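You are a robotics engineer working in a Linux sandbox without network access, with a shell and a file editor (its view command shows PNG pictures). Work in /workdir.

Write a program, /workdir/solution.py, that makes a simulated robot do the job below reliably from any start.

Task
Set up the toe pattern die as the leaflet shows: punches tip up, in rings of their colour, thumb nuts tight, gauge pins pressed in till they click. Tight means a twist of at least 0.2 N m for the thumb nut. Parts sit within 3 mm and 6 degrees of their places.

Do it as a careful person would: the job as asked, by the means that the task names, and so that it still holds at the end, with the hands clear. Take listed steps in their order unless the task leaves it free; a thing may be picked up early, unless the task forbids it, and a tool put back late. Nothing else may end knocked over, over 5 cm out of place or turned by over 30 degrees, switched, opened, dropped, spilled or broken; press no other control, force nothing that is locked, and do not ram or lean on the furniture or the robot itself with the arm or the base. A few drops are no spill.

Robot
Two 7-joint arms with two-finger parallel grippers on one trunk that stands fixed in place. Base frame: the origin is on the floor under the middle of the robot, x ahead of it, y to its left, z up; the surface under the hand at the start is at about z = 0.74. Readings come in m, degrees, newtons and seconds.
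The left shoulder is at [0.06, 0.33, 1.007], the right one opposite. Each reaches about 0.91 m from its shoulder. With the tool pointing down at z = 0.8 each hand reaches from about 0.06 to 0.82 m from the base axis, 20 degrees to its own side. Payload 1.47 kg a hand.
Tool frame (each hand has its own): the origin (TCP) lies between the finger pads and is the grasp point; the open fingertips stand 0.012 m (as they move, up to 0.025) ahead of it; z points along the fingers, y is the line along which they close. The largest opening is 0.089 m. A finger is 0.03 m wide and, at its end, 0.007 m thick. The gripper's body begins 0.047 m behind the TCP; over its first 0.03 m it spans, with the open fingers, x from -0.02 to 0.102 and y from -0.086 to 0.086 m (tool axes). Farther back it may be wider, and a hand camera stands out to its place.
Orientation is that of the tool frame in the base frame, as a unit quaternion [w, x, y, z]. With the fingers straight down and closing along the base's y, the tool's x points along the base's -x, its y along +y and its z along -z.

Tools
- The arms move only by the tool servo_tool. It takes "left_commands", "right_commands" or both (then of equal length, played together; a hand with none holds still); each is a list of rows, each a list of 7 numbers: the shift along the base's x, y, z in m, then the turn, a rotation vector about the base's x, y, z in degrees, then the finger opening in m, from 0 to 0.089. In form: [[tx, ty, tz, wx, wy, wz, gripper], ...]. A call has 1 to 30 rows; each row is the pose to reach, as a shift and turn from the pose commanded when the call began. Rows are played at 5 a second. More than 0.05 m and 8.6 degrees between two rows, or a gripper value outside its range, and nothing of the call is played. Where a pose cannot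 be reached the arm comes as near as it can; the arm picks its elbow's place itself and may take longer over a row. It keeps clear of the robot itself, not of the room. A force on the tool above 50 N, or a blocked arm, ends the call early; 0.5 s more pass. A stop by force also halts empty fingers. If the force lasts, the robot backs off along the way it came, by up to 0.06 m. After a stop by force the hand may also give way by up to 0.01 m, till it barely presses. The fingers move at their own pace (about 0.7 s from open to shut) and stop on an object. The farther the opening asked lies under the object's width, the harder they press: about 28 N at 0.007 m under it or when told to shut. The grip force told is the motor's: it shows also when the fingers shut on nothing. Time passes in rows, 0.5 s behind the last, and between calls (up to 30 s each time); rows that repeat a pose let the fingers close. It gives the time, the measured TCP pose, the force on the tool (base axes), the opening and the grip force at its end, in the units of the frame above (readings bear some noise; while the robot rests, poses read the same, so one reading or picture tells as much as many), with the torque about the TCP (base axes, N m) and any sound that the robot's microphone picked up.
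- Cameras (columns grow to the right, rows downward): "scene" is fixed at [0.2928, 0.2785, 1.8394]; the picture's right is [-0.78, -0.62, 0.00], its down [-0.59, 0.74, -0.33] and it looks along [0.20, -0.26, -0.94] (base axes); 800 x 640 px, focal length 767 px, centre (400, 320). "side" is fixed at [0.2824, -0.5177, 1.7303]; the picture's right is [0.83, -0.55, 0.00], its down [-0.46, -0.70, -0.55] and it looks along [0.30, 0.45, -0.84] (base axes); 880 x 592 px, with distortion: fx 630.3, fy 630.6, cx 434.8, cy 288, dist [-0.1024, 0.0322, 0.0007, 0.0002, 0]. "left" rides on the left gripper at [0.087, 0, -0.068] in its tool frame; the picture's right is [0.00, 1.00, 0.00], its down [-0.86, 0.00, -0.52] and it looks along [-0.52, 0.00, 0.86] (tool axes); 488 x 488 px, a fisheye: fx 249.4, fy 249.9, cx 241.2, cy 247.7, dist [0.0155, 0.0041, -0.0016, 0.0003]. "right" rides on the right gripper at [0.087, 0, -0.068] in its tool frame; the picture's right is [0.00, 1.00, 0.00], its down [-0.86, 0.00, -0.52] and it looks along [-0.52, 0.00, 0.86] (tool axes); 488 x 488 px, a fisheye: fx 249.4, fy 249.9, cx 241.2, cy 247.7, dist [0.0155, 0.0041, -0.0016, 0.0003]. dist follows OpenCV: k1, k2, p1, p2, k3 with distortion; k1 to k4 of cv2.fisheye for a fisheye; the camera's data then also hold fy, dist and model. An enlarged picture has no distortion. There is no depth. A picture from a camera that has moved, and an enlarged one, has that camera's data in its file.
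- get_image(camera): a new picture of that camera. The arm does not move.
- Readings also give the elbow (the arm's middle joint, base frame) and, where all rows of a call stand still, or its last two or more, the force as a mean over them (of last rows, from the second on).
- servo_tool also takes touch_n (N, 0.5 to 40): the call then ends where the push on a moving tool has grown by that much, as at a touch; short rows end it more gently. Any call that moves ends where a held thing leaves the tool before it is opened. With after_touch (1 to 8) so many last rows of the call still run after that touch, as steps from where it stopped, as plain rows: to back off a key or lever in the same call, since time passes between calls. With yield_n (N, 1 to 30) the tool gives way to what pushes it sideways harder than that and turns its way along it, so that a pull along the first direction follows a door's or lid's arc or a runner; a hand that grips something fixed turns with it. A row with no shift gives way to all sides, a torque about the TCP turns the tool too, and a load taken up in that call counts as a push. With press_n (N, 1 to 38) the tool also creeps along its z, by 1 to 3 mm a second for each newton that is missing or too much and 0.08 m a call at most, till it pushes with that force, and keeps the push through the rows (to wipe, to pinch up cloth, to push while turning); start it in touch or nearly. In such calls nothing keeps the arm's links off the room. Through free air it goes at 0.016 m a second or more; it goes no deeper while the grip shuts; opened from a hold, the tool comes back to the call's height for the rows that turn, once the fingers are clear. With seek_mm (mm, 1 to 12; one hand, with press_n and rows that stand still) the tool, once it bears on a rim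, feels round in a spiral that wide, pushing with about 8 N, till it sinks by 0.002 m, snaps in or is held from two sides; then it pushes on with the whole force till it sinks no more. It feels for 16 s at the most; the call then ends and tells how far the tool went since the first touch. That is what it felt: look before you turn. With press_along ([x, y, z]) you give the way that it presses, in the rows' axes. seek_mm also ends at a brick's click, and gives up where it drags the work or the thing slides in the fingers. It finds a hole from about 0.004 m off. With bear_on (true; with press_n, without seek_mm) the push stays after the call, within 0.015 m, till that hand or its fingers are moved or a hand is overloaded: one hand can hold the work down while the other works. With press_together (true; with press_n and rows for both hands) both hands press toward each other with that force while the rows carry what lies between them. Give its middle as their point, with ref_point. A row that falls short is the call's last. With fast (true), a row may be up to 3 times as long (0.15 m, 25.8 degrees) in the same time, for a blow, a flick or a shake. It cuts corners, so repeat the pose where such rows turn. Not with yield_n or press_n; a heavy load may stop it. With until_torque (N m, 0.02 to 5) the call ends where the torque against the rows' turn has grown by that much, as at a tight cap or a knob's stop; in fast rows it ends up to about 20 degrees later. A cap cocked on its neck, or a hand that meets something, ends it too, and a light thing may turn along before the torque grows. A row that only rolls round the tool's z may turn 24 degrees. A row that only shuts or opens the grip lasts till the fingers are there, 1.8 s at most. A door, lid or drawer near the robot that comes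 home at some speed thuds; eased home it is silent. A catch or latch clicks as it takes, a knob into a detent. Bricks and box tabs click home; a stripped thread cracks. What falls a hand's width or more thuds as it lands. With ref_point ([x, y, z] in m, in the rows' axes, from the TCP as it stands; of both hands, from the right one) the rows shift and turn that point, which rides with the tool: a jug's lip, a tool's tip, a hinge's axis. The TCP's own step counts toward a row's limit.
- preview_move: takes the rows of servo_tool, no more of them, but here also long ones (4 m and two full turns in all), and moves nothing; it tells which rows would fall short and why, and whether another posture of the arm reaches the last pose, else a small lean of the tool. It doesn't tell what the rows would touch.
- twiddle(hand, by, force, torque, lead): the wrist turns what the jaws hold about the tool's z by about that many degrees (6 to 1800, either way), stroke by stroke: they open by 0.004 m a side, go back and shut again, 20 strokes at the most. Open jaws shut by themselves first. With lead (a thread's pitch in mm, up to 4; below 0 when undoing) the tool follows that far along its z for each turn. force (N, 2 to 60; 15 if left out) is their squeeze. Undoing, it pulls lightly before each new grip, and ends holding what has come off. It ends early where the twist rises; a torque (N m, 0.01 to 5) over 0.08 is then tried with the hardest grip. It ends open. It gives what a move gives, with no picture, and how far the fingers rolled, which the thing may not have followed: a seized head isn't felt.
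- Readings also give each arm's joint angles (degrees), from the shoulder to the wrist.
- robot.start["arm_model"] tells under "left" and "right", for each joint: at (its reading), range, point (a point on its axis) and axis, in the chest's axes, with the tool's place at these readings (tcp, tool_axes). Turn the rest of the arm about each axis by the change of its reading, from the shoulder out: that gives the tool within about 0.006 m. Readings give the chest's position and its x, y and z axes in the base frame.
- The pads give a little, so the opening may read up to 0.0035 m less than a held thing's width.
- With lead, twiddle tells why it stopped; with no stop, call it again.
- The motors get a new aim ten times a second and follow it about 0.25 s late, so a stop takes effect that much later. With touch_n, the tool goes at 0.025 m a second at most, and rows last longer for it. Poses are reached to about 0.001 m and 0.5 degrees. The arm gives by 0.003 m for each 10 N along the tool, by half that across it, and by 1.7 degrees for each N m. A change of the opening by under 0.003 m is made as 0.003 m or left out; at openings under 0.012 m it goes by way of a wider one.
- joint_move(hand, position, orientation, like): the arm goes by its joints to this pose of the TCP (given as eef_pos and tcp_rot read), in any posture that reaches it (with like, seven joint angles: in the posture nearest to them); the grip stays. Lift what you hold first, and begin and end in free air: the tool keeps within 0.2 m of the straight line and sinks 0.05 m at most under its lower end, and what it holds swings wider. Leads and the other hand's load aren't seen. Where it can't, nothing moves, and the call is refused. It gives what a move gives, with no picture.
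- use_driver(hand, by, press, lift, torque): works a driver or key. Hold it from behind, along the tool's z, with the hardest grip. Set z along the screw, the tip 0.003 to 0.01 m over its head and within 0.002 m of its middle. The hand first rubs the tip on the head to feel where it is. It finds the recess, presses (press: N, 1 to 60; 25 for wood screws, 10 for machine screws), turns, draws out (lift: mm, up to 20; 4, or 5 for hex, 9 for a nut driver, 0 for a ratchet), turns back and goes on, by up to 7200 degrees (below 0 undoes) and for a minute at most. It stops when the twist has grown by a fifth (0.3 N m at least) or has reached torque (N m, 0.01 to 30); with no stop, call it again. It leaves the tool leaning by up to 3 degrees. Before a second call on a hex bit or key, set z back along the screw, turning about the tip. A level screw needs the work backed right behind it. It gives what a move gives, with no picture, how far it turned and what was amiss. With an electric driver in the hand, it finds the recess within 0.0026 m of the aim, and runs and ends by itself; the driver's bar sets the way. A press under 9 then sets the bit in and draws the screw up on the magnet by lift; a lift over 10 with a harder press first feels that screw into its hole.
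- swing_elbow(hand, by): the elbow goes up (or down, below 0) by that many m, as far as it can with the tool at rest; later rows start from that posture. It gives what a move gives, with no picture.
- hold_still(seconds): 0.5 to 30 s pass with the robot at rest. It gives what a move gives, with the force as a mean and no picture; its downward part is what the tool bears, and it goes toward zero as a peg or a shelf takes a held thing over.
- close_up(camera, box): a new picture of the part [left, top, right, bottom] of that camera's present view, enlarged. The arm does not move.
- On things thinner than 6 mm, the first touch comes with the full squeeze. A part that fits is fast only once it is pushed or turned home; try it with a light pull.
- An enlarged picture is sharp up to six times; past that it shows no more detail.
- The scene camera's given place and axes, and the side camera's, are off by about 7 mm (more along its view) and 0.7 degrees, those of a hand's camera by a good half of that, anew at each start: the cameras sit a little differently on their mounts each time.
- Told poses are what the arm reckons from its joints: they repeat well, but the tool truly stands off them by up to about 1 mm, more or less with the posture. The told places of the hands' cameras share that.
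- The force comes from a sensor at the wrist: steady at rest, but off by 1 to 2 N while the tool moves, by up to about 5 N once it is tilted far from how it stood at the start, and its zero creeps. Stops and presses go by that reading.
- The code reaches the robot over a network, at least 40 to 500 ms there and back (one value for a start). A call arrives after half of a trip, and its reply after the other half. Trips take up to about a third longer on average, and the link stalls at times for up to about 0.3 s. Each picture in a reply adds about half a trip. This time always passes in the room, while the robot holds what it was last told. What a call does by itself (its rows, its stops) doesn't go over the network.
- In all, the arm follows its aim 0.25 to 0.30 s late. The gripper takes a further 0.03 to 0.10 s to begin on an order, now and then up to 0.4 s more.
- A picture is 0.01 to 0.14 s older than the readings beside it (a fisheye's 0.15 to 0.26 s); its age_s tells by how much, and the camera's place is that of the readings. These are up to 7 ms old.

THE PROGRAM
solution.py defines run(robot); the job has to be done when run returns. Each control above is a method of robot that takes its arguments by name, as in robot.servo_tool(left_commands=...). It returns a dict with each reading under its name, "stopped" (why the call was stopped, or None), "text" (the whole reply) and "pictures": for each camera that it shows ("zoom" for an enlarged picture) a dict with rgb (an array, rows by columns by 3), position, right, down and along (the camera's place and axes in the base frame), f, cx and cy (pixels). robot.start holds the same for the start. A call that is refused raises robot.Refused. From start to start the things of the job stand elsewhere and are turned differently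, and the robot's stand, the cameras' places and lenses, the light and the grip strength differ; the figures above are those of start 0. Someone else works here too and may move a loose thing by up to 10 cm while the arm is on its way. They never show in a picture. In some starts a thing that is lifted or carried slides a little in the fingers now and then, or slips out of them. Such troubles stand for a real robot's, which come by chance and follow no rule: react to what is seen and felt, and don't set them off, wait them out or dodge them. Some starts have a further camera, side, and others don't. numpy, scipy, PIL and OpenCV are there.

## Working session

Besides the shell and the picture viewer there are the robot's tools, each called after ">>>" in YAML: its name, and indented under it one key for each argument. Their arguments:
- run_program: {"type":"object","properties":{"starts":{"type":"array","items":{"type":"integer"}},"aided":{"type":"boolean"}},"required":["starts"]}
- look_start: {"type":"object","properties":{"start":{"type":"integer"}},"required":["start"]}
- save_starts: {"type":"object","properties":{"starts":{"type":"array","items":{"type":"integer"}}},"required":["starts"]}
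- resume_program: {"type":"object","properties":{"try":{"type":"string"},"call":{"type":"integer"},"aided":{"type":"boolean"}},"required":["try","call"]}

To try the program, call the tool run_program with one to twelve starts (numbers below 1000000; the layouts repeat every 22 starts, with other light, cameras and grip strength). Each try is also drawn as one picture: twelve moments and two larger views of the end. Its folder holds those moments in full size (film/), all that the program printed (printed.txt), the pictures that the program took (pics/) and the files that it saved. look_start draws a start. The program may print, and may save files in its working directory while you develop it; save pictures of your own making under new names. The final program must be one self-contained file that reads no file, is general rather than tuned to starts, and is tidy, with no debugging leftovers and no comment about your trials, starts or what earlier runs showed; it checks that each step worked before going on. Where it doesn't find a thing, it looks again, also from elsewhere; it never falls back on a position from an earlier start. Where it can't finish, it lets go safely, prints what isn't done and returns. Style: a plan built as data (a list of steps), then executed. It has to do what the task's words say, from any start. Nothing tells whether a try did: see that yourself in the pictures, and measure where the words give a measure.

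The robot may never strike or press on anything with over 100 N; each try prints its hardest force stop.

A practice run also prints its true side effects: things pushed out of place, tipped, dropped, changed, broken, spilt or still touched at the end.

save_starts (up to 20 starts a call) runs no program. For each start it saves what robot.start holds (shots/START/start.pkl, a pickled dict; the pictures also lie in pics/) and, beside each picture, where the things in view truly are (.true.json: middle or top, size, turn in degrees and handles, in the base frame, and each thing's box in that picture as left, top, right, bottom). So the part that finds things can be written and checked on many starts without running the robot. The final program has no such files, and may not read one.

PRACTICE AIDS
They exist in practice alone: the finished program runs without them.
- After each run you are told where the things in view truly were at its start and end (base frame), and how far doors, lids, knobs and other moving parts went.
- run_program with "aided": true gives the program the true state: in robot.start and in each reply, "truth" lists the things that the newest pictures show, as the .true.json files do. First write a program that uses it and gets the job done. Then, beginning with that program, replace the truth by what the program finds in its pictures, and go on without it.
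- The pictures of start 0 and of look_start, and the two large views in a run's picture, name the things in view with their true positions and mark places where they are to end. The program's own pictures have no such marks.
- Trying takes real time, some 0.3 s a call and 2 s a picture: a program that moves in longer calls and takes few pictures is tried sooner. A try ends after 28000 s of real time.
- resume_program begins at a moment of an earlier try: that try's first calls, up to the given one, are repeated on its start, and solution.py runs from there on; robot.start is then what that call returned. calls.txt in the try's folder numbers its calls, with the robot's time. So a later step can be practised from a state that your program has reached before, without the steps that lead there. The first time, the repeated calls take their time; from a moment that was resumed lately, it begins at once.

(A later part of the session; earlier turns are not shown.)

View /workdir/runs/026_start2002/f0035_051_block.jpg

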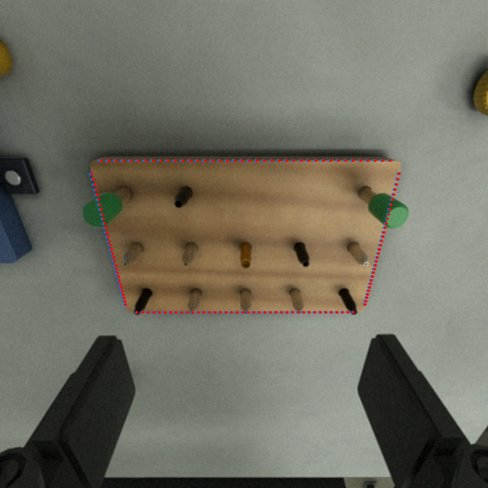

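```bash
cd /workdir; cat lib_dev.py; cat runs/026_start2002/printed.txt | tail -30 | cut -c1-200
```

```text
import cv2, numpy as np, json
def load(path):
    p=json.load(open(path.replace('.png','.json')))
    p={k:(np.array(v) if isinstance(v,list) else v) for k,v in p.items()}
    p['rgb']=cv2.imread(path)[:,:,::-1].copy()
    return p
def montage(paths,out,cols=3,scale=1.0):
    ims=[cv2.imread(p) if isinstance(p,str) else p for p in paths]
    ims=[cv2.resize(i,None,fx=scale,fy=scale,interpolation=cv2.INTER_AREA if scale<1 else cv2.INTER_CUBIC) for i in ims]
    h=max(i.shape[0] for i in ims); w=max(i.shape[1] for i in ims)
    rows=(len(ims)+cols-1)//cols
    M=np.zeros((rows*h,cols*w,3),np.uint8)
    for k,i in enumerate(ims):
        M[k//cols*h:k//cols*h+i.shape[0],k%cols*w:k%cols*w+i.shape[1]]=i
        lab=paths[k].split('/')[-1] if isinstance(paths[k],str) else str(k)
        cv2.putText(M,lab,(k%cols*w+4,k//cols*h+14),0,0.45,(0,255,255),1)
    cv2.imwrite(out,M)
#110 found medium punch [603.0, -79.0, 802.0] tilt 0
#138 Setback: FORCED drop of the medium punch at [571.0, -174.0, 761.0]
#152 found medium punch [568.0, -185.0, 760.0] tilt 0
#176 Setback: FORCED drop of the medium punch at [587.0, -222.0, 804.0]
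#189 found medium punch [582.0, -245.0, 778.0] tilt 0
#314 Setback: FORCED drop of the small punch at [621.0, -94.0, 837.0]
#326 found small punch [617.0, -119.0, 780.0] tilt 0
#373 Setback: the small punch is not where it should be
#397 Setback: the small punch is not where it should be
#428 Setback: the small punch is not where it should be
#460 Setback: the small punch is not where it should be
#486 Setback: FORCED drop of the small punch at [572.0, -211.0, 778.0]
#505 found small punch [571.0, -225.0, 765.0] tilt 0
#546 Setback: the spring is not where it should be
#559 found spring [735.0, -21.0, 748.0] tilt 0
#662 Setback: FORCED drop of the gauge pin at [673.0, 35.0, 782.0]
#676 found gauge pin [696.0, 44.0, 762.0] tilt 123
#676 Setback: the hands cannot get at the gauge pin
#687 Setback: the hands cannot get at the gauge pin
#699 Setback: the hands cannot get at the gauge pin
#709 Setback: the hands cannot get at the gauge pin
#718 Setback: the hands cannot get at the gauge pin
#729 Setback: the hands cannot get at the gauge pin
#741 Setback: the hands cannot get at the gauge pin
#751 Setback: the hands cannot get at the gauge pin
#760 Setback: the hands cannot get at the gauge pin
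#771 Setback: the hands cannot get at the gauge pin
#783 Setback: the hands cannot get at the gauge pin
#783 Giving up: new attempts do not help
#786 ENDED at step 18 t=1920
```

```bash
cd /workdir/runs; grep -nE ">>|==== state f|-- choose.*STOP" 026_start2003/log.txt | cut -c1-200 | head -60
```

```text
181:  -- choose punch holder at [776.1, 265.3, 760.0] left att [80.0, -0.0, -18.0] gap 59/75 cost 26.7 STOPOVER ([688.0, 282.0, 760.0], 0) cpu 0.1
264:>> Setback: FORCED drop of the large punch at [643.0, -196.0, 805.0]
287:>> found large punch [636.0, -219.0, 778.0] tilt 0
288:==== state f114 at call 114, real 246 s, cpu 28 s
453:>> Setback: FORCED drop of the medium punch at [667.0, -97.0, 802.0]
476:>> found medium punch [666.0, -106.0, 802.0] tilt 0
477:==== state f214 at call 214, real 390 s, cpu 42 s
527:>> Setback: FORCED drop of the small punch at [620.0, -201.0, 805.0]
551:>> found small punch [606.0, -186.0, 744.0] tilt 90
552:==== state f253 at call 253, real 443 s, cpu 50 s
553:  -- choose small punch at [622.8, -227.9, 745.0] right att [15.0, -0.0, -0.0] gap 8/20 cost 3.1 STOPOVER ([583.0, -228.0, 745.0], 0) cpu 0.4
599:  -- choose small punch at [582.8, -227.7, 745.0] right att [-15.0, -0.0, -0.0] gap 8/20 cost 4.0 STOPOVER ([582.0, -227.0, 745.0], 0) cpu 0.4
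632:  -- choose small punch at [581.5, -226.7, 745.2] right att [-45.0, -0.0, -0.0] gap 8/20 cost 5.5 STOPOVER ([582.0, -227.0, 745.0], 0) cpu 0.4
674:  -- choose small punch at [581.9, -227.1, 745.4] right att [-75.0, -0.0, 0.0] gap 8/20 cost 7.0 STOPOVER ([581.0, -227.0, 745.0], 0) cpu 0.5
712:  -- choose small punch at [581.1, -226.8, 745.1] right att [-105.0, -0.0, 0.0] gap 8/20 cost 8.5 STOPOVER ([581.0, -227.0, 745.0], 0) cpu 0.5
746:  -- choose small punch at [581.0, -226.8, 744.9] right att [135.0, -0.0, 0.0] gap 8/20 cost 8.8 STOPOVER ([581.0, -227.0, 745.0], 0) cpu 0.5
783:  -- choose small punch at [581.2, -227.1, 745.1] right att [-135.0, -0.0, -0.0] gap 8/20 cost 10.0 STOPOVER ([581.0, -226.0, 745.0], 0) cpu 0.5
817:  -- choose small punch at [580.6, -226.4, 745.0] right att [165.0, -0.0, 0.0] gap 8/20 cost 10.3 STOPOVER ([581.0, -227.0, 745.0], 0) cpu 0.6
851:  -- choose small punch at [580.8, -227.0, 745.3] right att [75.0, -0.0, 0.0] gap 8/20 cost 11.8 STOPOVER ([581.0, -226.0, 745.0], 0) cpu 0.6
897:  -- choose small punch at [580.6, -225.7, 745.0] right att [15.0, -19.0, 0.0] gap 8/20 cost 12.3 STOPOVER ([581.0, -226.0, 745.0], 0) cpu 0.7
928:  -- choose small punch at [580.7, -226.4, 744.8] right att [15.0, 19.0, -0.0] gap 8/20 cost 12.3 STOPOVER ([581.0, -227.0, 745.0], 0) cpu 0.7
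961:  -- choose small punch at [580.7, -226.8, 745.1] right att [105.0, -0.0, 0.0] gap 8/20 cost 13.3 STOPOVER ([581.0, -226.0, 745.0], 0) cpu 0.7
1001:>> Setback: the small punch could not be brought to its place
1090:  -- choose small punch at [580.8, -225.6, 745.3] left att [-46.0, 19.0, -0.0] gap 8/20 cost 13.4 STOPOVER ([581.0, -226.0, 745.0], 0) cpu 0.6
1194:>> Setback: the small punch does not go in
1328:  -- choose small punch at [581.2, -226.0, 745.0] right att [44.0, 19.0, -0.0] gap 8/20 cost 13.8 STOPOVER ([581.0, -226.0, 745.0], 0) cpu 0.7
1359:  -- choose small punch at [581.2, -226.0, 745.0] right att [59.0, -19.0, 0.0] gap 8/20 cost 14.5 STOPOVER ([581.0, -226.0, 745.0], 0) cpu 0.7
1392:  -- choose small punch at [580.6, -225.7, 744.9] right att [14.0, -0.0, -0.0] gap 8/20 cost 14.8 STOPOVER ([580.0, -227.0, 745.0], 0) cpu 0.8
1425:  -- choose small punch at [580.4, -226.7, 745.2] right att [-136.0, -0.0, -0.0] gap 8/20 cost 16.0 STOPOVER ([581.0, -226.0, 745.0], 0) cpu 0.8
1459:  -- choose small punch at [580.6, -226.2, 745.3] right att [89.0, -19.0, -0.0] gap 8/20 cost 16.0 STOPOVER ([580.0, -226.0, 745.0], 0) cpu 0.9
1493:  -- choose small punch at [580.1, -226.0, 745.3] right att [164.0, -0.0, -0.0] gap 8/20 cost 16.3 STOPOVER ([581.0, -227.0, 745.0], 0) cpu 0.7
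1559:  -- choose small punch at [580.9, -226.5, 745.3] right att [104.0, 19.0, 0.0] gap 8/20 cost 16.8 STOPOVER ([580.0, -226.0, 745.0], 0) cpu 0.8
1593:  -- choose small punch at [579.7, -225.5, 745.3] right att [119.0, -19.0, -0.0] gap 8/20 cost 17.5 STOPOVER ([581.0, -226.0, 745.0], 0) cpu 0.8
1633:  -- choose small punch at [581.5, -226.3, 744.7] right att [74.0, -0.0, 0.0] gap 8/20 cost 17.8 STOPOVER ([581.0, -227.0, 745.0], 0) cpu 0.7
1674:  -- choose small punch at [581.5, -226.6, 745.1] right att [14.0, -19.0, 0.0] gap 8/20 cost 18.3 STOPOVER ([581.0, -226.0, 745.0], 0) cpu 0.8
1693:>> Setback: the small punch slipped out of the fingers
1718:>> found small punch [581.0, -226.0, 765.0] tilt 0
1719:==== state f827 at call 827, real 1157 s, cpu 103 s
1753:>> Setback: the hands cannot get at the small punch
1837:>> Setback: the hands cannot get at the small punch
1920:>> Setback: the hands cannot get at the small punch
2003:>> Setback: the hands cannot get at the small punch
2098:>> Setback: the hands cannot get at the small punch
2180:>> Setback: the hands cannot get at the small punch
2263:>> Setback: the hands cannot get at the small punch
2346:>> Setback: the hands cannot get at the small punch
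2441:>> Setback: the hands cannot get at the small punch
2523:>> Setback: the hands cannot get at the small punch
2606:>> Setback: the hands cannot get at the small punch
2689:>> Setback: the hands cannot get at the small punch
2690:>> Giving up: new attempts do not help
2695:>> ENDED at step 8 t=1550
```

```bash
cd /workdir/runs; grep -nE ">>|==== state f|-- choose.*STOP" 026_start2004/log.txt | cut -c1-220 | head -40
```

```text
381:>> Setback: FORCED drop of the medium punch at [615.0, 34.0, 831.0]
407:>> found medium punch [610.0, 20.0, 802.0] tilt 0
408:==== state f177 at call 177, real 337 s, cpu 33 s
455:>> Setback: FORCED drop of the small punch at [560.0, -61.0, 779.0]
483:>> found small punch [555.0, -55.0, 744.0] tilt 90
484:==== state f216 at call 216, real 395 s, cpu 41 s
485:  -- choose small punch at [553.5, -74.5, 743.8] right att [85.0, 0.0, -0.0] gap 8/20 cost 14.9 STOPOVER ([500.0, 71.0, 744.0], 90) cpu 3.8
508:  -- choose small punch at [500.0, 70.7, 744.0] right att [90.0, -20.0, 0.0] gap 8/20 cost 48.7 STOPOVER ([510.0, -99.0, 745.0], 0) cpu 2.2
525:>> Setback: the small punch slipped out of the fingers
541:>> Setback: the right arm was stopped: out of reach
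546:>> Setback: the right arm was stopped: out of reach
551:>> Setback: the right arm was stopped: out of reach
556:>> Setback: the right arm was stopped: out of reach
567:>> Setback: the right arm was stopped: out of reach
572:>> Setback: the right arm was stopped: out of reach
577:>> Setback: the right arm was stopped: out of reach
582:>> Setback: the right arm was stopped: out of reach
593:>> Setback: the right arm was stopped: out of reach
598:>> Setback: the right arm was stopped: out of reach
599:>> Giving up: new attempts do not help
604:>> ENDED at step 7 t=501
```

```bash
cd /workdir/runs; sed -n '485,560p' 026_start2004/log.txt | grep -v "aim err" | cut -c1-420
```

```text
  -- choose small punch at [553.5, -74.5, 743.8] right att [85.0, 0.0, -0.0] gap 8/20 cost 14.9 STOPOVER ([500.0, 71.0, 744.0], 90) cpu 3.8
  #217 t394 servo r 11  p[554.9, -58.1, 811.2] g19.6 F[0.1, -1.1, 0.4] j[27, 28, 1, 104, 0, 46, -55] ey-0.24 
  #218 close_up {'camera': 'right', 'box': [203, 188, 265, 302]}
    f0218_115_small_punch sup 0.58/57 at [553.12, -74.18, 743.72] yaw 80.94 d [0.05, 0.42, 0.26, 3.95, -0.02, -0.01]
  #219 t395 servo r 2  p[556.8, -57.1, 789.2] g19.6 F[0.1, -1.1, 0.4] j[27, 31, 1, 104, 0, 43, -51] ey-0.24 
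  #220 t398 servo r 11 {'touch_n': 5} p[555.8, -57.3, 765.2] g19.6 F[0.1, -1.2, 0.8] j[27, 34, 1, 105, 0, 40, -51] ey-0.23 ["stopped in row 11 (right hand): the force on the tool changed by as much as was asked; the commanded pose now lies on the row's line, as far along as the tool got"]
  #221 t399 servo r 1  p[555.8, -57.3, 765.2] g19.6 F[0.0, -1.2, 0.7] j[27, 33, 1, 105, 0, 40, -51] ey-0.23 
  #222 t400 servo r 3  p[555.8, -57.3, 765.2] g8.0 F[0.0, -1.0, 0.6] j[27, 33, 1, 105, 0, 40, -51] ey-0.23 
  #223 t401 servo r 3  p[555.8, -57.7, 788.2] g8.0 F[-0.2, -0.6, 0.1] j[27, 31, 1, 105, 0, 43, -51] ey-0.24 
  #224 t405 servo r 18  p[500.2, 88.4, 787.7] g8.0 F[0.1, -1.3, 0.2] j[38, 38, 6, 93, -4, 48, -43] ey-0.19 
  -- let_down target [500.0, 70.65, 744.0] drop 3.0 att [90.1, 0.0, 0.0] hold [-17.15, -0.05, 21.43, -127.22, -0.18, -127.22]
  #225 t407 servo r 5 {'touch_n': 6} p[500.2, 88.1, 769.0] g8.0 F[0.3, -1.2, 0.3] j[38, 40, 5, 93, -5, 46, -43] ey-0.18 
  #226 t408 servo r 3  p[500.1, 88.2, 768.1] g8.0 F[0.3, -1.2, 0.2] j[38, 40, 5, 93, -5, 46, -43] ey-0.18 
  #227 t409 servo r 2 {'touch_n': 5} p[500.1, 88.2, 768.1] g8.0 F[0.2, -1.0, 0.2] j[38, 40, 5, 93, -5, 46, -43] ey-0.18 
  #228 t411 servo r 3  p[500.1, 88.2, 768.1] g12.7 F[0.1, -1.0, 0.4] j[38, 40, 5, 93, -5, 46, -43] ey-0.18 
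  #229 t412 servo r 4  p[500.3, 87.8, 813.9] g12.7 F[0.0, -1.2, 0.4] j[38, 36, 6, 92, -4, 51, -44] ey-0.19 
  -- choose small punch at [500.0, 70.7, 744.0] right att [90.0, -20.0, 0.0] gap 8/20 cost 48.7 STOPOVER ([510.0, -99.0, 745.0], 0) cpu 2.2
  #230 t416 servo r 2  p[499.8, 87.9, 873.3] g12.7 F[0.0, -0.9, 0.5] j[37, 31, 7, 89, -4, 59, -44] ey-0.20 
  #231 t418 servo r 7  p[500.3, 102.1, 813.8] g19.6 F[0.0, -1.0, 0.4] j[47, 52, 2, 63, -15, 80, -35] ey-0.13 
  #232 close_up {'camera': 'right', 'box': [200, 170, 266, 280]}
    f0232_116_small_punch sup 0.83/160 at [500.32, 70.38, 743.79] yaw 90.17 d [0.21, -0.32, -0.28, -0.17, -0.08, 0.0]
  #233 t419 servo r 2  p[499.9, 101.5, 791.2] g19.6 F[-0.1, -1.3, 0.2] j[47, 53, 2, 65, -15, 77, -35] ey-0.13 
  #234 t422 servo r 11 {'touch_n': 5} p[500.4, 102.2, 768.8] g19.6 F[-0.1, -1.5, 1.2] j[47, 55, 2, 65, -15, 75, -34] ey-0.13 ["stopped in row 11 (right hand): the force on the tool changed by as much as was asked; the commanded pose now lies on the row's line, as far along as the tool got"]
  #235 t423 servo r 1  p[500.5, 102.2, 768.9] g19.6 F[-0.2, -1.3, 0.8] j[47, 55, 2, 65, -15, 75, -34] ey-0.13 
  #236 t424 servo r 3  p[500.4, 102.0, 769.8] g7.1 F[0.0, -1.2, 0.4] j[47, 55, 2, 65, -15, 75, -34] ey-0.13 
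  #237 t425 servo r 3  p[500.4, 102.1, 791.2] g7.1 F[0.1, -1.1, 0.1] j[47, 53, 2, 64, -15, 77, -35] ey-0.13 
  #238 t430 servo r 24  p[488.7, -113.0, 812.8] g0.0 F[0.3, -0.5, 0.5] j[-34, 71, 54, 153, -7, -77, -60] ey-0.46 ['stopped in row 22 (right hand): the held thing left the tool; the commanded pose is now the measured one']
>> Setback: the small punch slipped out of the fingers
  #239 t432 servo r 3  p[488.6, -113.0, 812.8] g4.1 F[0.4, -0.8, 0.4] j[-34, 70, 54, 153, -7, -77, -60] ey-0.46 
  #240 t434 servo r 7  p[488.5, -112.7, 857.5] g4.1 F[0.5, -0.6, 0.5] j[-38, 63, 62, 157, 0, -74, -58] ey-0.46 
  #241 t435 servo l 3  p[489.9, 361.2, 1040.0] g88.8 F[0.4, 0.7, -0.8] j[-18, -30, 12, 144, 16, 37, -16] ey0.28 
  #242 t436 servo r 1  p[489.0, -113.5, 870.0] g4.1 F[0.3, -0.7, 0.4] j[-39, 60, 65, 158, 2, -73, -57] ey-0.46 
  #243 t437 joint r 0 {'hand': 'right', 'position': [0.4885, -0.1127, 0.8847289292853135], 'orientation': [-0.15599524221766742, 0.7889759366008949, 0.22999298532091997, 0.5479832867646266], 'like': [-33.80822495823478, 45.200489233516286, 59.10862269864089, 159.65095709825405, 0.30764043801860497, -71.00136731020105, -40.88430003594442]} p[487.8, -112.6, 884.3] g4.1 F[0.4, -0.8, 0.4] j[-32, 43, 56, 159, 0, -70, -38]
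  #244 t438 joint r 0 {'hand': 'right', 'position': [0.4885, -0.1127, 0.8847289292853135], 'orientation': [-0.15599524221766742, 0.7889759366008949, 0.22999298532091997, 0.5479832867646266], 'like': [-22.674156425516315, 35.69967174233524, 46.50196088727319, 159.55649011370573, -3.6762089435677816, -71.31236234308396, -27.588960497892]} p[488.8, -113.0, 884.2] g4.1 F[0.5, -0.9, 0.1] j[-23, 36, 47, 159, -3, -71, -28] 
  #245 t440 joint r 0 {'hand': 'right', 'position': [0.4885, -0.1127, 0.8847289292853135], 'orientation': [-0.15599524221766742, 0.7889759366008949, 0.22999298532091997, 0.5479832867646266], 'like': [-8.875888898547403, 29.722338932247883, 31.611730545996338, 159.3226736084768, -6.69242465360052, -72.072527661894, -17.020369578872213]} p[489.1, -113.0, 884.5] g4.1 F[0.4, -0.8, 0.2] j[-7, 29, 30, 159, -6, -72, -16] ey
  #246 t440 joint r 0 {'hand': 'right', 'position': [0.4885, -0.1127, 0.8847289292853135], 'orientation': [-0.15599524221766742, 0.7889759366008949, 0.22999298532091997, 0.5479832867646266], 'like': [6.2766587605760344, 26.68081928112468, 15.618520776757702, 159.03871088963632, -8.939351787500085, -73.00281665741753, -8.496906229550614]} p[488.6, -112.5, 884.5] g4.1 F[0.4, -0.8, 0.4] j[6, 26, 15, 159, -8, -73, -8] ey
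  #247 t445 servo r 19  p[510.7, -99.4, 900.0] g88.3 F[0.3, -1.2, 0.2] j[10, 44, 31, 69, 157, -72, -120] ey-0.26 
  #248 close_up {'camera': 'right', 'box': [102, 89, 345, 315]}
  #249 t448 servo r 20  p[509.2, -99.0, 899.5] g88.3 F[-0.1, -1.2, 0.2] j[-8, 72, 91, 76, 106, -94, -175] ey-0.32 ['right hand out of reach, approached as far as the arm can: row 11 (row 11: joint 6, 7 at its end (1 is at the shoulder); short by 0.001 m and 4.0 degrees)']
>> Setback: the right arm was stopped: out of reach
  #250 t449 servo r 3  p[509.1, -99.3, 899.8] g88.3 F[0.2, -1.0, 0.4] j[-8, 72, 90, 76, 106, -94, -175] ey-0.32 
  #251 t450 servo l 3  p[489.9, 361.2, 1040.1] g88.8 F[0.5, 0.6, -0.7] j[-18, -30, 12, 144, 16, 37, -16] ey0.28 
  #252 t451 servo r 9  p[509.1, -99.3, 899.7] g88.3 F[0.3, -0.9, 0.2] j[-8, 72, 90, 76, 106, -94, -175] ey-0.32 ['right hand out of reach, approached as far as the arm can: row 1 (row 1: joint 6, 7 at its end (1 is at the shoulder); short by 0.001 m and 7.0 degrees)']
>> Setback: the right arm was stopped: out of reach
  #253 t452 servo r 3  p[509.1, -99.2, 899.7] g88.3 F[0.4, -0.9, 0.4] j[-8, 72, 90, 76, 106, -94, -175] ey-0.32 
  #254 t454 servo l 3  p[489.9, 361.2, 1040.1] g88.8 F[0.6, 0.6, -0.8] j[-18, -30, 12, 144, 16, 37, -16] ey0.28 
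  #255 t454 servo r 11  p[507.6, -99.3, 898.9] g88.3 F[0.3, -1.1, 0.3] j[-8, 72, 91, 77, 106, -94, -175] ey-0.32 ['right hand out of reach, approached as far as the arm can: row 1 (row 1: joint 6, 7 at its end (1 is at the shoulder); short by 0.001 m and 7.0 degrees)']
>> Setback: the right arm was stopped: out of reach
  #256 t456 servo r 3  p[507.7, -99.3, 898.9] g88.3 F[0.4, -1.1, 0.4] j[-8, 72, 91, 77, 106, -94, -175] ey-0.32 
  #257 t457 servo l 3  p[489.9, 361.2, 1040.1] g88.8 F[0.6, 0.6, -0.7] j[-18, -30, 12, 144, 16, 37, -16] ey0.28 
  #258 t458 servo r 6  p[507.0, -99.0, 899.0] g88.3 F[0.3, -1.1, 0.5] j[-8, 72, 90, 77, 106, -94, -175] ey-0.32 ['right hand out of reach, approached as far as the arm can: row 1 (row 1: joint 6, 7 at its end (1 is at the shoulder); short by 0.002 m and 5.0 degrees)']
>> Setback: the right arm was stopped: out of reach
  #259 t459 servo r 3  p[507.0, -98.9, 899.0] g88.3 F[0.4, -1.1, 0.4] j[-8, 72, 90, 77, 106, -94, -175] ey-0.32 
  #260 t460 servo l 3  p[489.9, 361.1, 1040.1] g88.8 F[0.4, 0.7, -0.8] j[-18, -30, 12, 144, 16, 37, -16] ey0.28 
  #261 t463 servo r 14  p[510.2, -99.6, 900.3] g88.3 F[0.2, -1.0, 0.3] j[-4, 58, 69, 73, 126, -82, -101] ey-0.30 
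```

```bash
cd /workdir/runs; for s in 2006 2007 2009 2011; do echo == $s; grep -nE ">>|-- choose.*STOP" 026_start$s/log.txt | cut -c1-200 | head -34; done
```

```text
== 2006
231:>> Setback: FORCED drop of the large punch at [574.0, -230.0, 805.0]
255:>> found large punch [547.0, -260.0, 762.0] tilt 90
257:  -- choose small punch at [555.0, -247.8, 745.3] right att [11.0, -0.0, -0.0] gap 8/20 cost 8.4 STOPOVER ([549.0, -328.0, 745.0], 0) cpu 2.9
297:  -- choose large punch at [566.2, -253.7, 762.1] right att [19.0, 30.0, -0.0] gap 8/13 cost 53.5 STOPOVER ([500.0, -82.0, 744.0], 90) cpu 2.9
310:  -- choose large punch at [563.1, -245.6, 762.1] right att [22.0, 30.0, -0.0] gap 8/13 cost 52.6 STOPOVER ([500.0, -82.0, 744.0], 90) cpu 3.2
321:>> Setback: the fingers missed the large punch
347:>> found large punch [557.0, -238.0, 762.0] tilt 90
349:  -- choose large punch at [568.8, -221.6, 762.0] right att [143.0, 0.0, 0.0] gap 40/56 cost 27.7 STOPOVER ([500.0, -82.0, 744.0], 90) cpu 3.2
358:>> Setback: the right arm was stopped: stopped in row 3 (right hand): the force on the tool passed its limit at 50 N (the readings are from after the stop); the commanded pose is now the measured 
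445:  -- choose large punch at [568.4, -221.7, 761.9] right att [-127.0, -20.0, -0.0] gap 8/13 cost 64.7 STOPOVER ([555.0, -248.0, 745.0], 0) cpu 1.1
456:>> Setback: the fingers missed the large punch
458:>> Setback: the right arm was stopped: stopped in row 2 (right hand): the held thing left the tool; the commanded pose is now the measured one
484:>> found large punch [563.0, -235.0, 762.0] tilt 90
486:  -- choose large punch at [574.9, -219.6, 761.9] right att [-38.0, -0.0, 0.0] gap 40/56 cost 28.4 STOPOVER ([500.0, -82.0, 744.0], 90) cpu 3.5
508:  -- choose large punch at [500.0, -81.8, 744.0] right att [90.0, -20.0, 0.0] gap 8/20 cost 49.9 STOPOVER ([555.0, -248.0, 745.0], 0) cpu 1.9
703:>> Setback: FORCED drop of the medium punch at [618.0, -100.0, 802.0]
726:>> found medium punch [616.0, -111.0, 802.0] tilt 0
777:>> Setback: FORCED drop of the small punch at [526.0, -292.0, 805.0]
800:>> found small punch [518.0, -315.0, 778.0] tilt 0
850:>> Setback: FORCED drop of the small punch at [612.0, -129.0, 837.0]
880:>> found small punch [597.0, -178.0, 764.0] tilt 90
882:  -- choose small punch at [579.1, -185.8, 764.0] right att [24.0, -0.0, 0.0] gap 8/20 cost 15.9 STOPOVER ([500.0, -82.0, 744.0], 90) cpu 3.6
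911:  -- choose small punch at [500.0, -81.8, 744.0] right att [90.0, -20.0, 0.0] gap 8/20 cost 48.4 STOPOVER ([515.0, -245.0, 745.0], 0) cpu 2.6
928:>> Setback: the small punch is not where it should be
1095:>> Setback: the small punch is not where it should be
1215:>> Setback: the small punch is not where it should be
1539:>> Setback: the right arm was stopped: out of reach
2072:>> found small punch [794.0, -40.0, 744.0] tilt 90
2074:>> Setback: the hands cannot get at the small punch
2156:  -- choose small punch at [787.9, -58.9, 744.1] right att [72.0, 30.0, -0.0] gap 8/20 cost 44.9 STOPOVER ([500.0, -82.0, 744.0], 90) cpu 3.7
2164:>> Setback: the fingers met something beside the small punch
2249:>> Setback: the hands cannot get at the small punch
2335:>> Setback: the hands cannot get at the small punch
2420:>> Setback: the hands cannot get at the small punch
== 2007
195:>> Setback: FORCED drop of the punch holder at [665.0, 26.0, 837.0]
218:>> found punch holder [678.0, 35.0, 806.0] tilt 21
303:>> Setback: FORCED drop of the medium punch at [635.0, -111.0, 813.0]
327:>> found medium punch [626.0, -98.0, 764.0] tilt 90
329:  -- choose medium punch at [625.1, -117.7, 763.7] left att [-3.0, 0.0, 0.0] gap 40/56 cost 30.8 STOPOVER ([480.0, -10.0, 744.0], 90) cpu 1.4
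352:  -- choose medium punch at [480.0, -10.5, 744.0] right att [0.0, -20.0, -0.0] gap 8/20 cost 48.0 STOPOVER ([580.0, -220.0, 745.0], 0) cpu 1.5
448:>> Setback: FORCED drop of the medium punch at [646.0, -11.0, 804.0]
471:>> found medium punch [642.0, -22.0, 802.0] tilt 0
558:>> Setback: FORCED drop of the medium punch at [660.0, -254.0, 815.0]
581:>> found medium punch [659.0, -261.0, 765.0] tilt 0
634:>> Setback: FORCED drop of the small punch at [599.0, -253.0, 798.0]
657:>> found small punch [592.0, -272.0, 778.0] tilt 0
706:>> Setback: FORCED drop of the small punch at [606.0, -230.0, 805.0]
729:>> found small punch [597.0, -248.0, 778.0] tilt 0
947:>> Setback: FORCED drop of the spring at [748.0, -163.0, 780.0]
972:>> found spring [758.0, -157.0, 748.0] tilt 0
1053:>> Setback: FORCED drop of the thumb nut at [650.0, 38.0, 838.0]
1288:>> Setback: FORCED drop of the gauge pin at [681.0, -162.0, 781.0]
1312:>> found gauge pin [694.0, -171.0, 747.0] tilt 89
1314:>> Setback: the hands cannot get at the gauge pin
1385:>> Setback: the hands cannot get at the gauge pin
1462:>> Setback: the hands cannot get at the gauge pin
1530:>> Setback: the hands cannot get at the gauge pin
1603:>> Setback: the hands cannot get at the gauge pin
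1674:>> Setback: the hands cannot get at the gauge pin
1752:>> Setback: the hands cannot get at the gauge pin
1820:>> Setback: the hands cannot get at the gauge pin
1893:>> Setback: the hands cannot get at the gauge pin
1964:>> Setback: the hands cannot get at the gauge pin
2041:>> Setback: the hands cannot get at the gauge pin
2042:>> Giving up: new attempts do not help
2047:>> ENDED at step 19 t=1601
== 2009
268:>> Setback: FORCED drop of the medium punch at [684.0, -111.0, 804.0]
291:>> found medium punch [686.0, -110.0, 784.0] tilt 0
344:>> Setback: FORCED drop of the medium punch at [615.0, -364.0, 805.0]
368:>> found medium punch [634.0, -373.0, 762.0] tilt 90
370:  -- choose medium punch at [615.0, -379.9, 762.3] right att [20.0, -20.0, 0.0] gap 8/13 cost 53.6 STOPOVER ([500.0, -111.0, 740.0], 0) cpu 1.6
389:>> Setback: the right arm was stopped: stopped in row 4 (right hand): the arm was blocked (forearm on something outside); the commanded pose is now the measured one
574:>> Setback: FORCED drop of the small punch at [641.0, -140.0, 821.0]
838:>> Setback: FORCED drop of the small punch at [652.0, -90.0, 804.0]
861:>> found small punch [652.0, -91.0, 784.0] tilt 0
888:>> Setback: the small punch is not where it should be
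1000:>> Setback: the small punch is not where it should be
1137:>> Setback: the small punch is not where it should be
1262:>> Setback: the small punch is not where it should be
1390:>> Setback: the small punch is not where it should be
1516:>> Setback: the small punch is not where it should be
1644:>> Setback: the small punch is not where it should be
1769:>> Setback: the small punch is not where it should be
1888:>> Setback: the small punch is not where it should be
2014:>> Setback: the small punch is not where it should be
2142:>> Setback: the small punch is not where it should be
2267:>> Setback: the small punch is not where it should be
2268:>> Giving up: new attempts do not help
2273:>> ENDED at step 12 t=1429
== 2011
158:>> Setback: the backing plate slipped out of the fingers
183:>> found backing plate [567.0, 303.0, 762.0] tilt 0
199:>> Setback: FORCED drop of the backing plate at [609.0, 40.0, 841.0]
222:>> found backing plate [550.0, 20.0, 761.0] tilt 11
268:>> Setback: FORCED drop of the punch holder at [627.0, 66.0, 837.0]
365:>> Setback: the hands cannot get at the punch holder
464:>> Setback: the fingers met something beside the punch holder
560:>> Setback: the hands cannot get at the punch holder
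659:>> Setback: the fingers met something beside the punch holder
945:>> Setback: FORCED drop of the medium punch at [680.0, -240.0, 779.0]
971:>> found medium punch [668.0, -237.0, 762.0] tilt 90
973:  -- choose medium punch at [659.1, -219.8, 762.3] right att [28.0, 0.0, 0.0] gap 40/56 cost 28.1 STOPOVER ([500.0, -30.0, 744.0], 90) cpu 3.3
995:  -- choose medium punch at [500.0, -30.1, 744.0] right att [90.0, -20.0, 0.0] gap 8/20 cost 48.7 STOPOVER ([651.0, -224.0, 746.0], 0) cpu 1.6
1036:>> Setback: the medium punch is not where it should be
1043:>> Setback: the right arm was stopped: out of reach
1048:>> Setback: the right arm was stopped: out of reach
1053:>> Setback: the right arm was stopped: out of reach
1077:>> found medium punch [651.0, -224.0, 766.0] tilt 0
1088:>> Setback: no medium punch is in sight
1513:>> found medium punch [682.0, 262.0, 751.0] tilt 90
1515:>> Setback: the hands cannot get at the medium punch
1596:>> Setback: the hands cannot get at the medium punch
1677:>> Setback: the hands cannot get at the medium punch
1754:>> Setback: the hands cannot get at the medium punch
1835:>> Setback: the hands cannot get at the medium punch
1917:>> Setback: the hands cannot get at the medium punch
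1918:>> Giving up: new attempts do not help
1923:>> ENDED at step 6 t=1486
```

```bash
cd /workdir/runs; f(){ sed -n "$2p" 026_start$1/log.txt | grep -v "aim err" | sed -E 's/the force on the tool changed by as much.*/TOUCH/; s/; the commanded pose.*//; s/ey-?[0-9.]+//' | cut -c1-230; }; echo 2006; f 2006 297,321; f 2006 349,358; f 2006 445,458; f 2006 508,545; f 2006 911,928
```

```text
2006
  -- choose large punch at [566.2, -253.7, 762.1] right att [19.0, 30.0, -0.0] gap 8/13 cost 53.5 STOPOVER ([500.0, -82.0, 744.0], 90) cpu 2.9
  #117 t261 servo r 1  p[549.8, -326.5, 873.3] g12.9 F[-0.2, 0.0, -0.2] j[-5, 10, 6, 121, -2, 48, -23]  
  #118 t264 servo r 8  p[534.4, -264.3, 832.1] g20.1 F[-0.6, 0.1, 0.2] j[-2, 7, 17, 143, 65, 0, -69]  
  #119 close_up {'camera': 'right', 'box': [218, 237, 266, 334]}
    f0119_086_large_punch sup 0.37/90 at [562.51, -245.5, 762.08] yaw -154.54 d [0.05, -8.93, 0.87, -6.92, -0.0, 0.01]
  #120 t265 servo r 1  p[534.9, -264.3, 876.6] g20.1 F[-0.5, 0.0, 0.1] j[1, -1, 10, 146, 39, 6, -44]  
  #121 t268 servo r 8  p[540.3, -271.7, 876.3] g20.1 F[-0.7, 0.1, 0.1] j[-3, 3, 3, 134, 48, 35, -97]  
  #122 close_up {'camera': 'right', 'box': [202, 236, 280, 318]}
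    f0122_087_large_punch sup 0.49/69 at [563.06, -245.57, 762.13] yaw -158.31 d [-0.01, -8.69, 0.36, -3.15, 0.01, 0.0]
  -- choose large punch at [563.1, -245.6, 762.1] right att [22.0, 30.0, -0.0] gap 8/13 cost 52.6 STOPOVER ([500.0, -82.0, 744.0], 90) cpu 3.2
  #123 t274 servo r 8  p[536.4, -256.3, 832.3] g20.1 F[-0.4, 0.4, 0.0] j[1, 7, 14, 142, 68, 1, -74]  
  #124 close_up {'camera': 'right', 'box': [217, 244, 266, 341]}
    f0124_088_large_punch sup 0.86/88 at [563.02, -246.22, 761.92] yaw -161.42 d [0.22, 0.59, 0.28, 3.11, -0.01, -0.0]
  #125 t276 servo r 2  p[535.2, -255.3, 808.9] g12.9 F[-0.4, 0.5, -0.1] j[-2, 13, 20, 137, 90, -3, -93]  
  #126 t280 servo r 11 {'touch_n': 5} p[534.6, -255.7, 786.3] g12.9 F[-0.6, 0.1, 0.4] j[5, 17, 11, 131, 113, -2, -117]  ["stopped in row 11 (right hand): TOUCH
  #127 t281 servo r 1  p[534.7, -255.5, 786.4] g12.9 F[-0.3, 0.2, 0.4] j[5, 17, 11, 131, 113, -2, -116]  
  #128 t282 servo r 3  p[534.4, -255.7, 787.9] g0.0 F[-1.4, -0.5, 3.0] j[5, 17, 12, 132, 112, -2, -116]  
>> Setback: the fingers missed the large punch
  -- choose large punch at [568.8, -221.6, 762.0] right att [143.0, 0.0, 0.0] gap 40/56 cost 27.7 STOPOVER ([500.0, -82.0, 744.0], 90) cpu 3.2
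  #143 t324 servo r 7  p[556.2, -237.7, 828.2] g55.5 F[-0.6, 0.1, -0.3] j[-3, 17, 14, 119, -6, 43, -128]  
  #144 close_up {'camera': 'right', 'box': [187, 224, 299, 290]}
    f0144_089_large_punch sup 0.85/88 at [568.44, -221.71, 761.9] yaw -127.12 d [0.06, -0.22, 0.37, 0.07, -0.01, -0.0]
  #145 t325 servo r 2  p[556.5, -237.3, 806.1] g55.5 F[-0.5, 0.3, -0.2] j[-2, 20, 13, 119, -7, 40, -127]  
  #146 t328 servo r 11 {'touch_n': 5} p[556.4, -237.3, 781.3] g55.5 F[-0.7, 0.0, -0.3] j[-2, 23, 13, 120, -8, 37, -126]  
  #147 t330 servo r 3  p[555.9, -236.9, 781.5] g39.9 F[-0.5, 0.1, -0.5] j[-2, 23, 13, 120, -8, 36, -126]  ['stops so far: 1, the hardest at 50 N', 'stopped in row 3 (right hand): the force on the tool passed its limit at 50 N (the
>> Setback: the right arm was stopped: stopped in row 3 (right hand): the force on the tool passed its limit at 50 N (the readings are from after the stop)
  -- choose large punch at [568.4, -221.7, 761.9] right att [-127.0, -20.0, -0.0] gap 8/13 cost 64.7 STOPOVER ([555.0, -248.0, 745.0], 0) cpu 1.1
  #164 t368 servo r 21  p[549.5, -246.6, 832.2] g19.5 F[-1.1, 0.2, 0.1] j[-24, 12, 31, 133, 20, 23, 114]  ['stops so far: 1, the hardest at 50 N']
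  #165 close_up {'camera': 'right', 'box': [211, 178, 274, 281]}
    f0165_125_large_punch sup 0.62/152 at [568.99, -221.58, 761.68] yaw -127.25 d [0.22, 0.35, -0.44, 0.13, -0.11, -0.0]
  #166 t370 servo r 2  p[550.3, -245.7, 808.6] g12.9 F[-0.8, 0.7, 0.1] j[-23, 15, 30, 134, 19, 19, 114]  ['stops so far: 1, the hardest at 50 N']
  #167 t373 servo r 11 {'touch_n': 5} p[550.5, -247.7, 786.2] g12.9 F[-1.5, 0.1, 1.8] j[-24, 19, 31, 134, 16, 16, 115]  ['stops so far: 1, the hardest at 50 N', "stopped in row 11 (right hand): TOUCH
  #168 t374 servo r 1  p[550.5, -247.6, 786.1] g12.9 F[-0.7, 0.3, 0.3] j[-24, 19, 31, 134, 16, 16, 115]  ['stops so far: 1, the hardest at 50 N']
  #169 t376 servo r 3  p[551.2, -249.2, 791.1] g0.0 F[-0.4, -0.7, 3.0] j[-24, 19, 31, 134, 17, 16, 115]  ['stops so far: 1, the hardest at 50 N']
>> Setback: the fingers missed the large punch
  #170 t378 servo r 3  p[551.1, -249.4, 791.1] g3.9 F[-0.9, 0.2, 0.2] j[-24, 19, 30, 134, 17, 16, 115]  ['stops so far: 1, the hardest at 50 N', 'stopped in row 2 (right hand): the held thing left the tool
>> Setback: the right arm was stopped: stopped in row 2 (right hand): the held thing left the tool
  -- choose large punch at [500.0, -81.8, 744.0] right att [90.0, -20.0, 0.0] gap 8/20 cost 49.9 STOPOVER ([555.0, -248.0, 745.0], 0) cpu 1.9
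  #198 t447 servo r 2  p[500.2, -61.7, 871.6] g48.0 F[-0.5, 0.3, -0.2] j[-33, 44, 77, 111, -47, 66, -116]  ['stops so far: 1, the hardest at 50 N']
  #199 t452 servo r 18  p[500.1, -49.6, 813.9] g20.1 F[-0.7, 0.3, 0.0] j[-1, 41, 49, 99, -46, 75, -23]  ['stops so far: 1, the hardest at 50 N']
  #200 close_up {'camera': 'right', 'box': [211, 179, 274, 282]}
    f0200_127_large_punch sup 0.71/154 at [502.85, -83.65, 743.63] yaw 89.98 d [0.37, -2.85, -1.88, 0.02, -0.17, -0.0]
  #201 t454 servo r 2  p[502.7, -52.0, 791.1] g20.1 F[-0.8, 0.3, 0.7] j[0, 43, 47, 99, -47, 72, -22]  ['stops so far: 1, the hardest at 50 N']
  #202 t457 servo r 11 {'touch_n': 5} p[502.7, -52.6, 769.0] g20.1 F[-0.6, -0.1, 0.6] j[0, 45, 46, 100, -49, 70, -21]  ['stops so far: 1, the hardest at 50 N', "stopped in row 11 (right hand): TOUCH
  #203 t458 servo r 1  p[502.7, -52.6, 769.0] g20.1 F[-0.6, 0.0, 0.4] j[0, 45, 46, 100, -49, 70, -21]  ['stops so far: 1, the hardest at 50 N']
  #204 t460 servo r 3  p[502.7, -52.5, 769.0] g8.1 F[-0.6, 0.2, 0.0] j[0, 45, 46, 100, -49, 70, -21]  ['stops so far: 1, the hardest at 50 N']
  #205 t461 servo r 3  p[502.4, -53.2, 791.7] g8.1 F[-0.8, 0.5, -0.1] j[0, 42, 47, 100, -47, 72, -23]  ['stops so far: 1, the hardest at 50 N']
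  #206 t468 servo r 30  p[538.4, -229.2, 811.1] g8.1 F[-0.6, 0.6, 0.1] j[26, 29, 11, 126, -87, 76, 154]  ['stops so far: 1, the hardest at 50 N']
  #207 t470 servo r 3  p[538.3, -228.8, 810.7] g8.1 F[-0.6, 0.6, 0.1] j[26, 29, 11, 126, -87, 76, 154]  ['stops so far: 1, the hardest at 50 N']
  #208 close_up {'camera': 'right', 'box': [178, 215, 309, 361]}
    f0208_128_large_punch sup 0.55/110 at [555.4, -249.36, 782.61] yaw -49.83 d [1.26, -0.04, 2.95, -0.06, -1.15, -0.01]
  #209 close_up {'camera': 'right', 'box': [143, 166, 422, 437]}
    f0209_129_block sup 0.96/108 at [548.7, -325.92, 740.45] yaw -5.52 d [0.27, 1.68, 0.47, -0.01, 0.01, -0.79]
  -- let_down target [556.4, -246.29, 745.44] drop 6.0 att [-50.4, 69.1, -0.2] hold [-17.62, 0.01, 34.55, -148.23, 0.03, -101.98]
  #210 t473 servo r 6 {'touch_n': 6} p[539.8, -226.7, 791.7] g8.1 F[-0.4, 0.8, 0.2] j[26, 32, 11, 124, -87, 75, 155]  ['stops so far: 1, the hardest at 50 N']
  #211 t474 servo r 3  p[539.6, -226.7, 790.5] g8.1 F[-0.8, 0.7, -0.1] j[26, 32, 11, 124, -87, 75, 155]  ['stops so far: 1, the hardest at 50 N']
  #212 t476 servo r 6 {'touch_n': 5} p[539.4, -226.3, 780.3] g8.1 F[-0.8, 0.9, 0.2] j[26, 34, 11, 124, -87, 75, 156]  ['stops so far: 1, the hardest at 50 N']
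  #213 t478 servo r 3  p[539.3, -226.3, 780.5] g12.9 F[-1.9, 1.6, 2.9] j[26, 34, 11, 124, -87, 75, 156]  ['stops so far: 1, the hardest at 50 N']
  #214 t480 servo r 4  p[539.9, -226.2, 825.6] g12.9 F[-1.0, 0.3, 0.3] j[25, 27, 12, 126, -85, 75, 151]  ['stops so far: 1, the hardest at 50 N']
  #215 close_up {'camera': 'right', 'box': [201, 270, 292, 373]}
    f0215_130_large_punch sup 0.63/126 at [556.52, -247.25, 744.36] yaw -49.73 d [0.6, 1.63, -0.62, -0.37, -0.54, 0.0]
  -- choose large punch at [554.9, -247.8, 745.0] right att [-20.0, -0.0, -0.0] gap 8/20 cost 3.9  cpu 0.0
  #216 t482 servo r 1  p[539.7, -226.3, 870.4] g12.9 F[-0.7, 1.1, 0.2] j[25, 19, 12, 128, -82, 75, 146]  ['stops so far: 1, the hardest at 50 N']
  #217 t486 servo r 16  p[554.4, -247.6, 837.9] g20.1 F[-0.7, 0.2, 0.1] j[-2, 16, 12, 119, -4, 44, 32]  ['stops so far: 1, the hardest at 50 N']
  #218 close_up {'camera': 'right', 'box': [130, 105, 458, 375]}
  -- choose small punch at [500.0, -81.8, 744.0] right att [90.0, -20.0, 0.0] gap 8/20 cost 48.4 STOPOVER ([515.0, -245.0, 745.0], 0) cpu 2.6
  #411 t877 servo r 2  p[499.9, -75.3, 873.5] g12.9 F[-0.4, -0.3, 0.5] j[-7, 17, 40, 115, -14, 51, -49]  ['stops so far: 1, the hardest at 50 N']
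  #412 t880 servo r 7  p[500.2, -50.8, 814.0] g19.5 F[-0.4, 0.2, 0.3] j[10, 34, 33, 100, -36, 69, -29]  ['stops so far: 1, the hardest at 50 N']
  #413 close_up {'camera': 'right', 'box': [211, 178, 273, 282]}
    f0413_181_small_punch sup 0.31/162 at [505.04, -86.85, 744.01] yaw 99.15 d [-0.01, -5.04, -5.08, -9.15, -0.01, 0.0]
  #414 t882 servo r 2  p[499.6, -50.9, 876.0] g19.5 F[-0.6, -0.2, 0.1] j[9, 29, 35, 98, -31, 75, -33]  ['stops so far: 1, the hardest at 50 N']
  #415 t884 servo r 8  p[492.9, -53.2, 876.2] g19.5 F[-0.6, 0.0, 0.6] j[1, 19, 41, 113, -39, 59, -64]  ['stops so far: 1, the hardest at 50 N']
  #416 close_up {'camera': 'right', 'box': [202, 128, 287, 218]}
    f0416_182_small_punch sup 0.39/154 at [495.57, -84.42, 744.02] yaw 83.09 d [-0.02, 4.43, -2.65, 6.91, 0.01, 0.0]
  #417 t888 servo r 14  p[507.4, -53.3, 876.4] g19.5 F[-0.3, 0.2, 0.3] j[12, 34, 28, 86, -19, 83, -4]  ['stops so far: 1, the hardest at 50 N']
  #418 close_up {'camera': 'right', 'box': [197, 129, 280, 219]}
    f0418_183_small_punch sup 0.31/154 at [504.14, -83.18, 744.0] yaw 98.34 d [-0.0, -4.14, -1.41, -8.34, -0.01, 0.0]
>> Setback: the small punch is not where it should be
```

```bash
cd /workdir/runs; for s in 2008 2005; do echo == $s; grep -nE ">>|-- choose.*STOP" 026_start$s/log.txt | cut -c1-200 | grep -v "cannot get" | head -24; done; f(){ sed -n "$2p" 026_start$1/log.txt | grep -v "aim err" | sed -E "s/the force on the tool changed by as much.*/TOUCH/; s/; the commanded pose.*//; s/ey-?[0-9.]+//; s/\['stops so far[^]]*\]//" | cut -c1-200; }; echo 2011; f 2011 1009,1043; f 2011 1077,1088
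```

```text
== 2008
197:>> Setback: FORCED drop of the punch holder at [635.0, 106.0, 784.0]
222:>> found punch holder [642.0, 130.0, 764.0] tilt 8
344:>> Setback: FORCED drop of the medium punch at [560.0, -363.0, 806.0]
367:>> found medium punch [554.0, -390.0, 778.0] tilt 0
417:>> Setback: FORCED drop of the medium punch at [610.0, -163.0, 823.0]
440:>> found medium punch [608.0, -173.0, 802.0] tilt 0
523:>> Setback: FORCED drop of the small punch at [586.0, -220.0, 808.0]
547:>> found small punch [588.0, -254.0, 755.0] tilt 122
549:  -- choose small punch at [586.6, -237.4, 765.3] right att [93.0, 32.0, 0.0] gap 8/20 cost 26.1 STOPOVER ([500.0, -131.0, 744.0], 90) cpu 3.3
558:>> Setback: the fingers missed the small punch
593:>> found small punch [588.0, -255.0, 752.0] tilt 118
595:  -- choose small punch at [588.2, -236.9, 761.9] right att [91.0, 3.0, 0.0] gap 8/20 cost 28.4 STOPOVER ([500.0, -131.0, 744.0], 90) cpu 3.4
605:>> Setback: the fingers missed the small punch
640:>> found small punch [587.0, -260.0, 748.0] tilt 66
642:  -- choose small punch at [607.9, -298.7, 745.3] right att [7.0, -0.0, -0.0] gap 8/20 cost 2.9 STOPOVER ([597.0, -378.0, 745.0], 0) cpu 0.3
1339:>> Giving up: new attempts do not help
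1344:>> ENDED at step 7 t=778
== 2005
162:>> Setback: FORCED drop of the backing plate at [737.0, 311.0, 790.0]
187:>> found backing plate [743.0, 333.0, 759.0] tilt 8
198:>> Setback: the fingers missed the backing plate
223:>> found backing plate [732.0, 330.0, 764.0] tilt 4
1019:>> Giving up: new attempts do not help
1024:>> ENDED at step 0 t=358
2011
  #326 t735 servo r 28  p[624.8, -224.3, 811.9] g8.0 F[-2.7, 0.2, -0.2] j[41, 49, -23, 135, 19, -64, 18]  
  #327 close_up {'camera': 'right', 'box': [169, 211, 294, 355]}
    f0327_319_medium_punch sup 0.47/139 at [653.04, -224.11, 781.93] yaw -0.99 d [2.1, 0.64, 1.27, -0.49, -2.91, 0.0]
  #328 close_up {'camera': 'right', 'box': [173, 204, 458, 458]}
    f0328_320_block sup 0.96/75 at [644.02, -313.82, 740.23] yaw -30.90 d [-0.07, -0.25, -0.34, -0.02, 0.17, -0.01]
  -- let_down target [650.79, -224.64, 745.31] drop 6.0 att [-0.8, 69.7, -0.2] hold [-20.19, -0.04, 35.36, -147.43, 0.0, -103.0]
  #329 t738 servo r 5 {'touch_n': 6} p[625.3, -224.7, 793.1] g8.0 F[-2.5, 0.1, -0.6] j[40, 53, -22, 132, 19, -66, 19]  
  #330 t739 servo r 3  p[625.3, -224.5, 792.3] g8.0 F[-2.7, 0.2, -0.3] j[40, 53, -22, 132, 19, -66, 19]  
  #331 t741 servo r 5 {'touch_n': 5} p[625.3, -223.9, 782.5] g8.0 F[-2.8, 0.2, -0.5] j[40, 55, -22, 131, 20, -66, 20]  
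  #332 t743 servo r 3  p[625.3, -224.0, 782.6] g12.8 F[-2.6, 0.1, -0.2] j[40, 55, -22, 131, 20, -66, 20]  
  #333 t745 servo r 4  p[624.9, -224.3, 827.8] g12.8 F[-2.4, 0.3, -0.5] j[41, 46, -24, 136, 18, -63, 17]  
  #334 close_up {'camera': 'right', 'box': [190, 271, 278, 372]}
    f0334_321_medium_punch sup 0.48/147 at [651.76, -223.94, 749.59] yaw -0.89 d [0.81, 0.52, 4.02, -0.14, -0.52, 0.0]
  #335 t746 servo r 1  p[624.0, -224.3, 869.0] g12.8 F[-2.6, 0.4, -0.5] j[43, 38, -25, 139, 18, -59, 14]  
  #336 t749 servo r 8  p[630.9, -241.1, 869.8] g12.8 F[-1.6, 1.1, -1.1] j[14, 45, -30, 122, -51, -75, 27]  
  #337 close_up {'camera': 'right', 'box': [190, 291, 281, 389]}
    f0337_322_medium_punch sup 0.43/156 at [651.63, -223.19, 751.44] yaw -0.88 d [0.67, 1.27, 5.86, 0.56, -0.67, 0.0]
  #338 t753 servo r 14  p[631.6, -207.4, 869.6] g12.8 F[-2.9, -0.4, 0.5] j[54, 56, -22, 91, 108, -54, -40]  
  #339 close_up {'camera': 'right', 'box': [191, 291, 282, 389]}
    f0339_323_medium_punch sup 0.51/157 at [651.74, -224.49, 750.83] yaw -0.89 d [0.8, -0.04, 5.26, -0.33, -0.3, 0.0]
>> Setback: the medium punch is not where it should be
  #340 t756 servo r 3  p[631.7, -207.4, 869.7] g18.0 F[-2.9, -0.4, 0.5] j[54, 56, -22, 91, 108, -54, -40]  
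  #341 t758 servo r 7  p[631.7, -207.6, 914.7] g18.0 F[-2.7, -0.6, 0.4] j[54, 50, -21, 92, 108, -56, -45]  
  #342 t760 servo l 3  p[490.0, 260.0, 1039.7] g88.7 F[-0.3, -0.1, 0.1] j[14, -28, -3, 143, -12, 36, 19]  
  #343 t762 servo r 16  p[642.4, -217.2, 905.6] g88.7 F[-1.4, -1.3, 0.4] j[21, 67, 8, 26, 144, -83, -94]  ['right hand out of reach, approached as far as the arm can: row 9 (row 9: the arm is stretche
>> Setback: the right arm was stopped: out of reach
>> found medium punch [651.0, -224.0, 766.0] tilt 0
==== state f364 at call 364, real 701 s, cpu 114 s
  -- choose medium punch at [650.5, -224.1, 745.8] right att [14.0, -0.0, 0.0] gap 8/20 cost 3.8  cpu 0.0
  #365 t815 servo r 10  p[650.2, -223.7, 838.8] g19.6 F[-1.1, -0.7, 0.5] j[-118, -74, 93, 88, 73, 86, -40]  
  #366 close_up {'camera': 'right', 'box': [160, 96, 458, 402]}
    f0366_324_block sup 0.95/137 at [643.49, -313.54, 740.11] yaw -30.98 d [-0.66, -0.28, -0.46, -0.23, 0.04, -0.09]
  #367 close_up {'camera': 'right', 'box': [202, 205, 269, 300]}
    f0367_325_large_punch sup 0.60/124 at [651.37, -223.87, 745.17] yaw -30.98 d [1.15, 0.87, -0.14, -0.15, -0.15, -0.0]
    f0367_326_medium_punch sup 0.49/130 at [650.27, -224.11, 745.36] yaw -30.98 d [0.33, 0.1, 0.06, -0.15, -0.17, -0.0]
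    f0367_327_small_punch sup 0.48/138 at [649.81, -224.2, 745.4] yaw -30.98 d [-0.02, -0.22, 0.09, -0.15, -0.2, -0.0]
>> Setback: no medium punch is in sight
```

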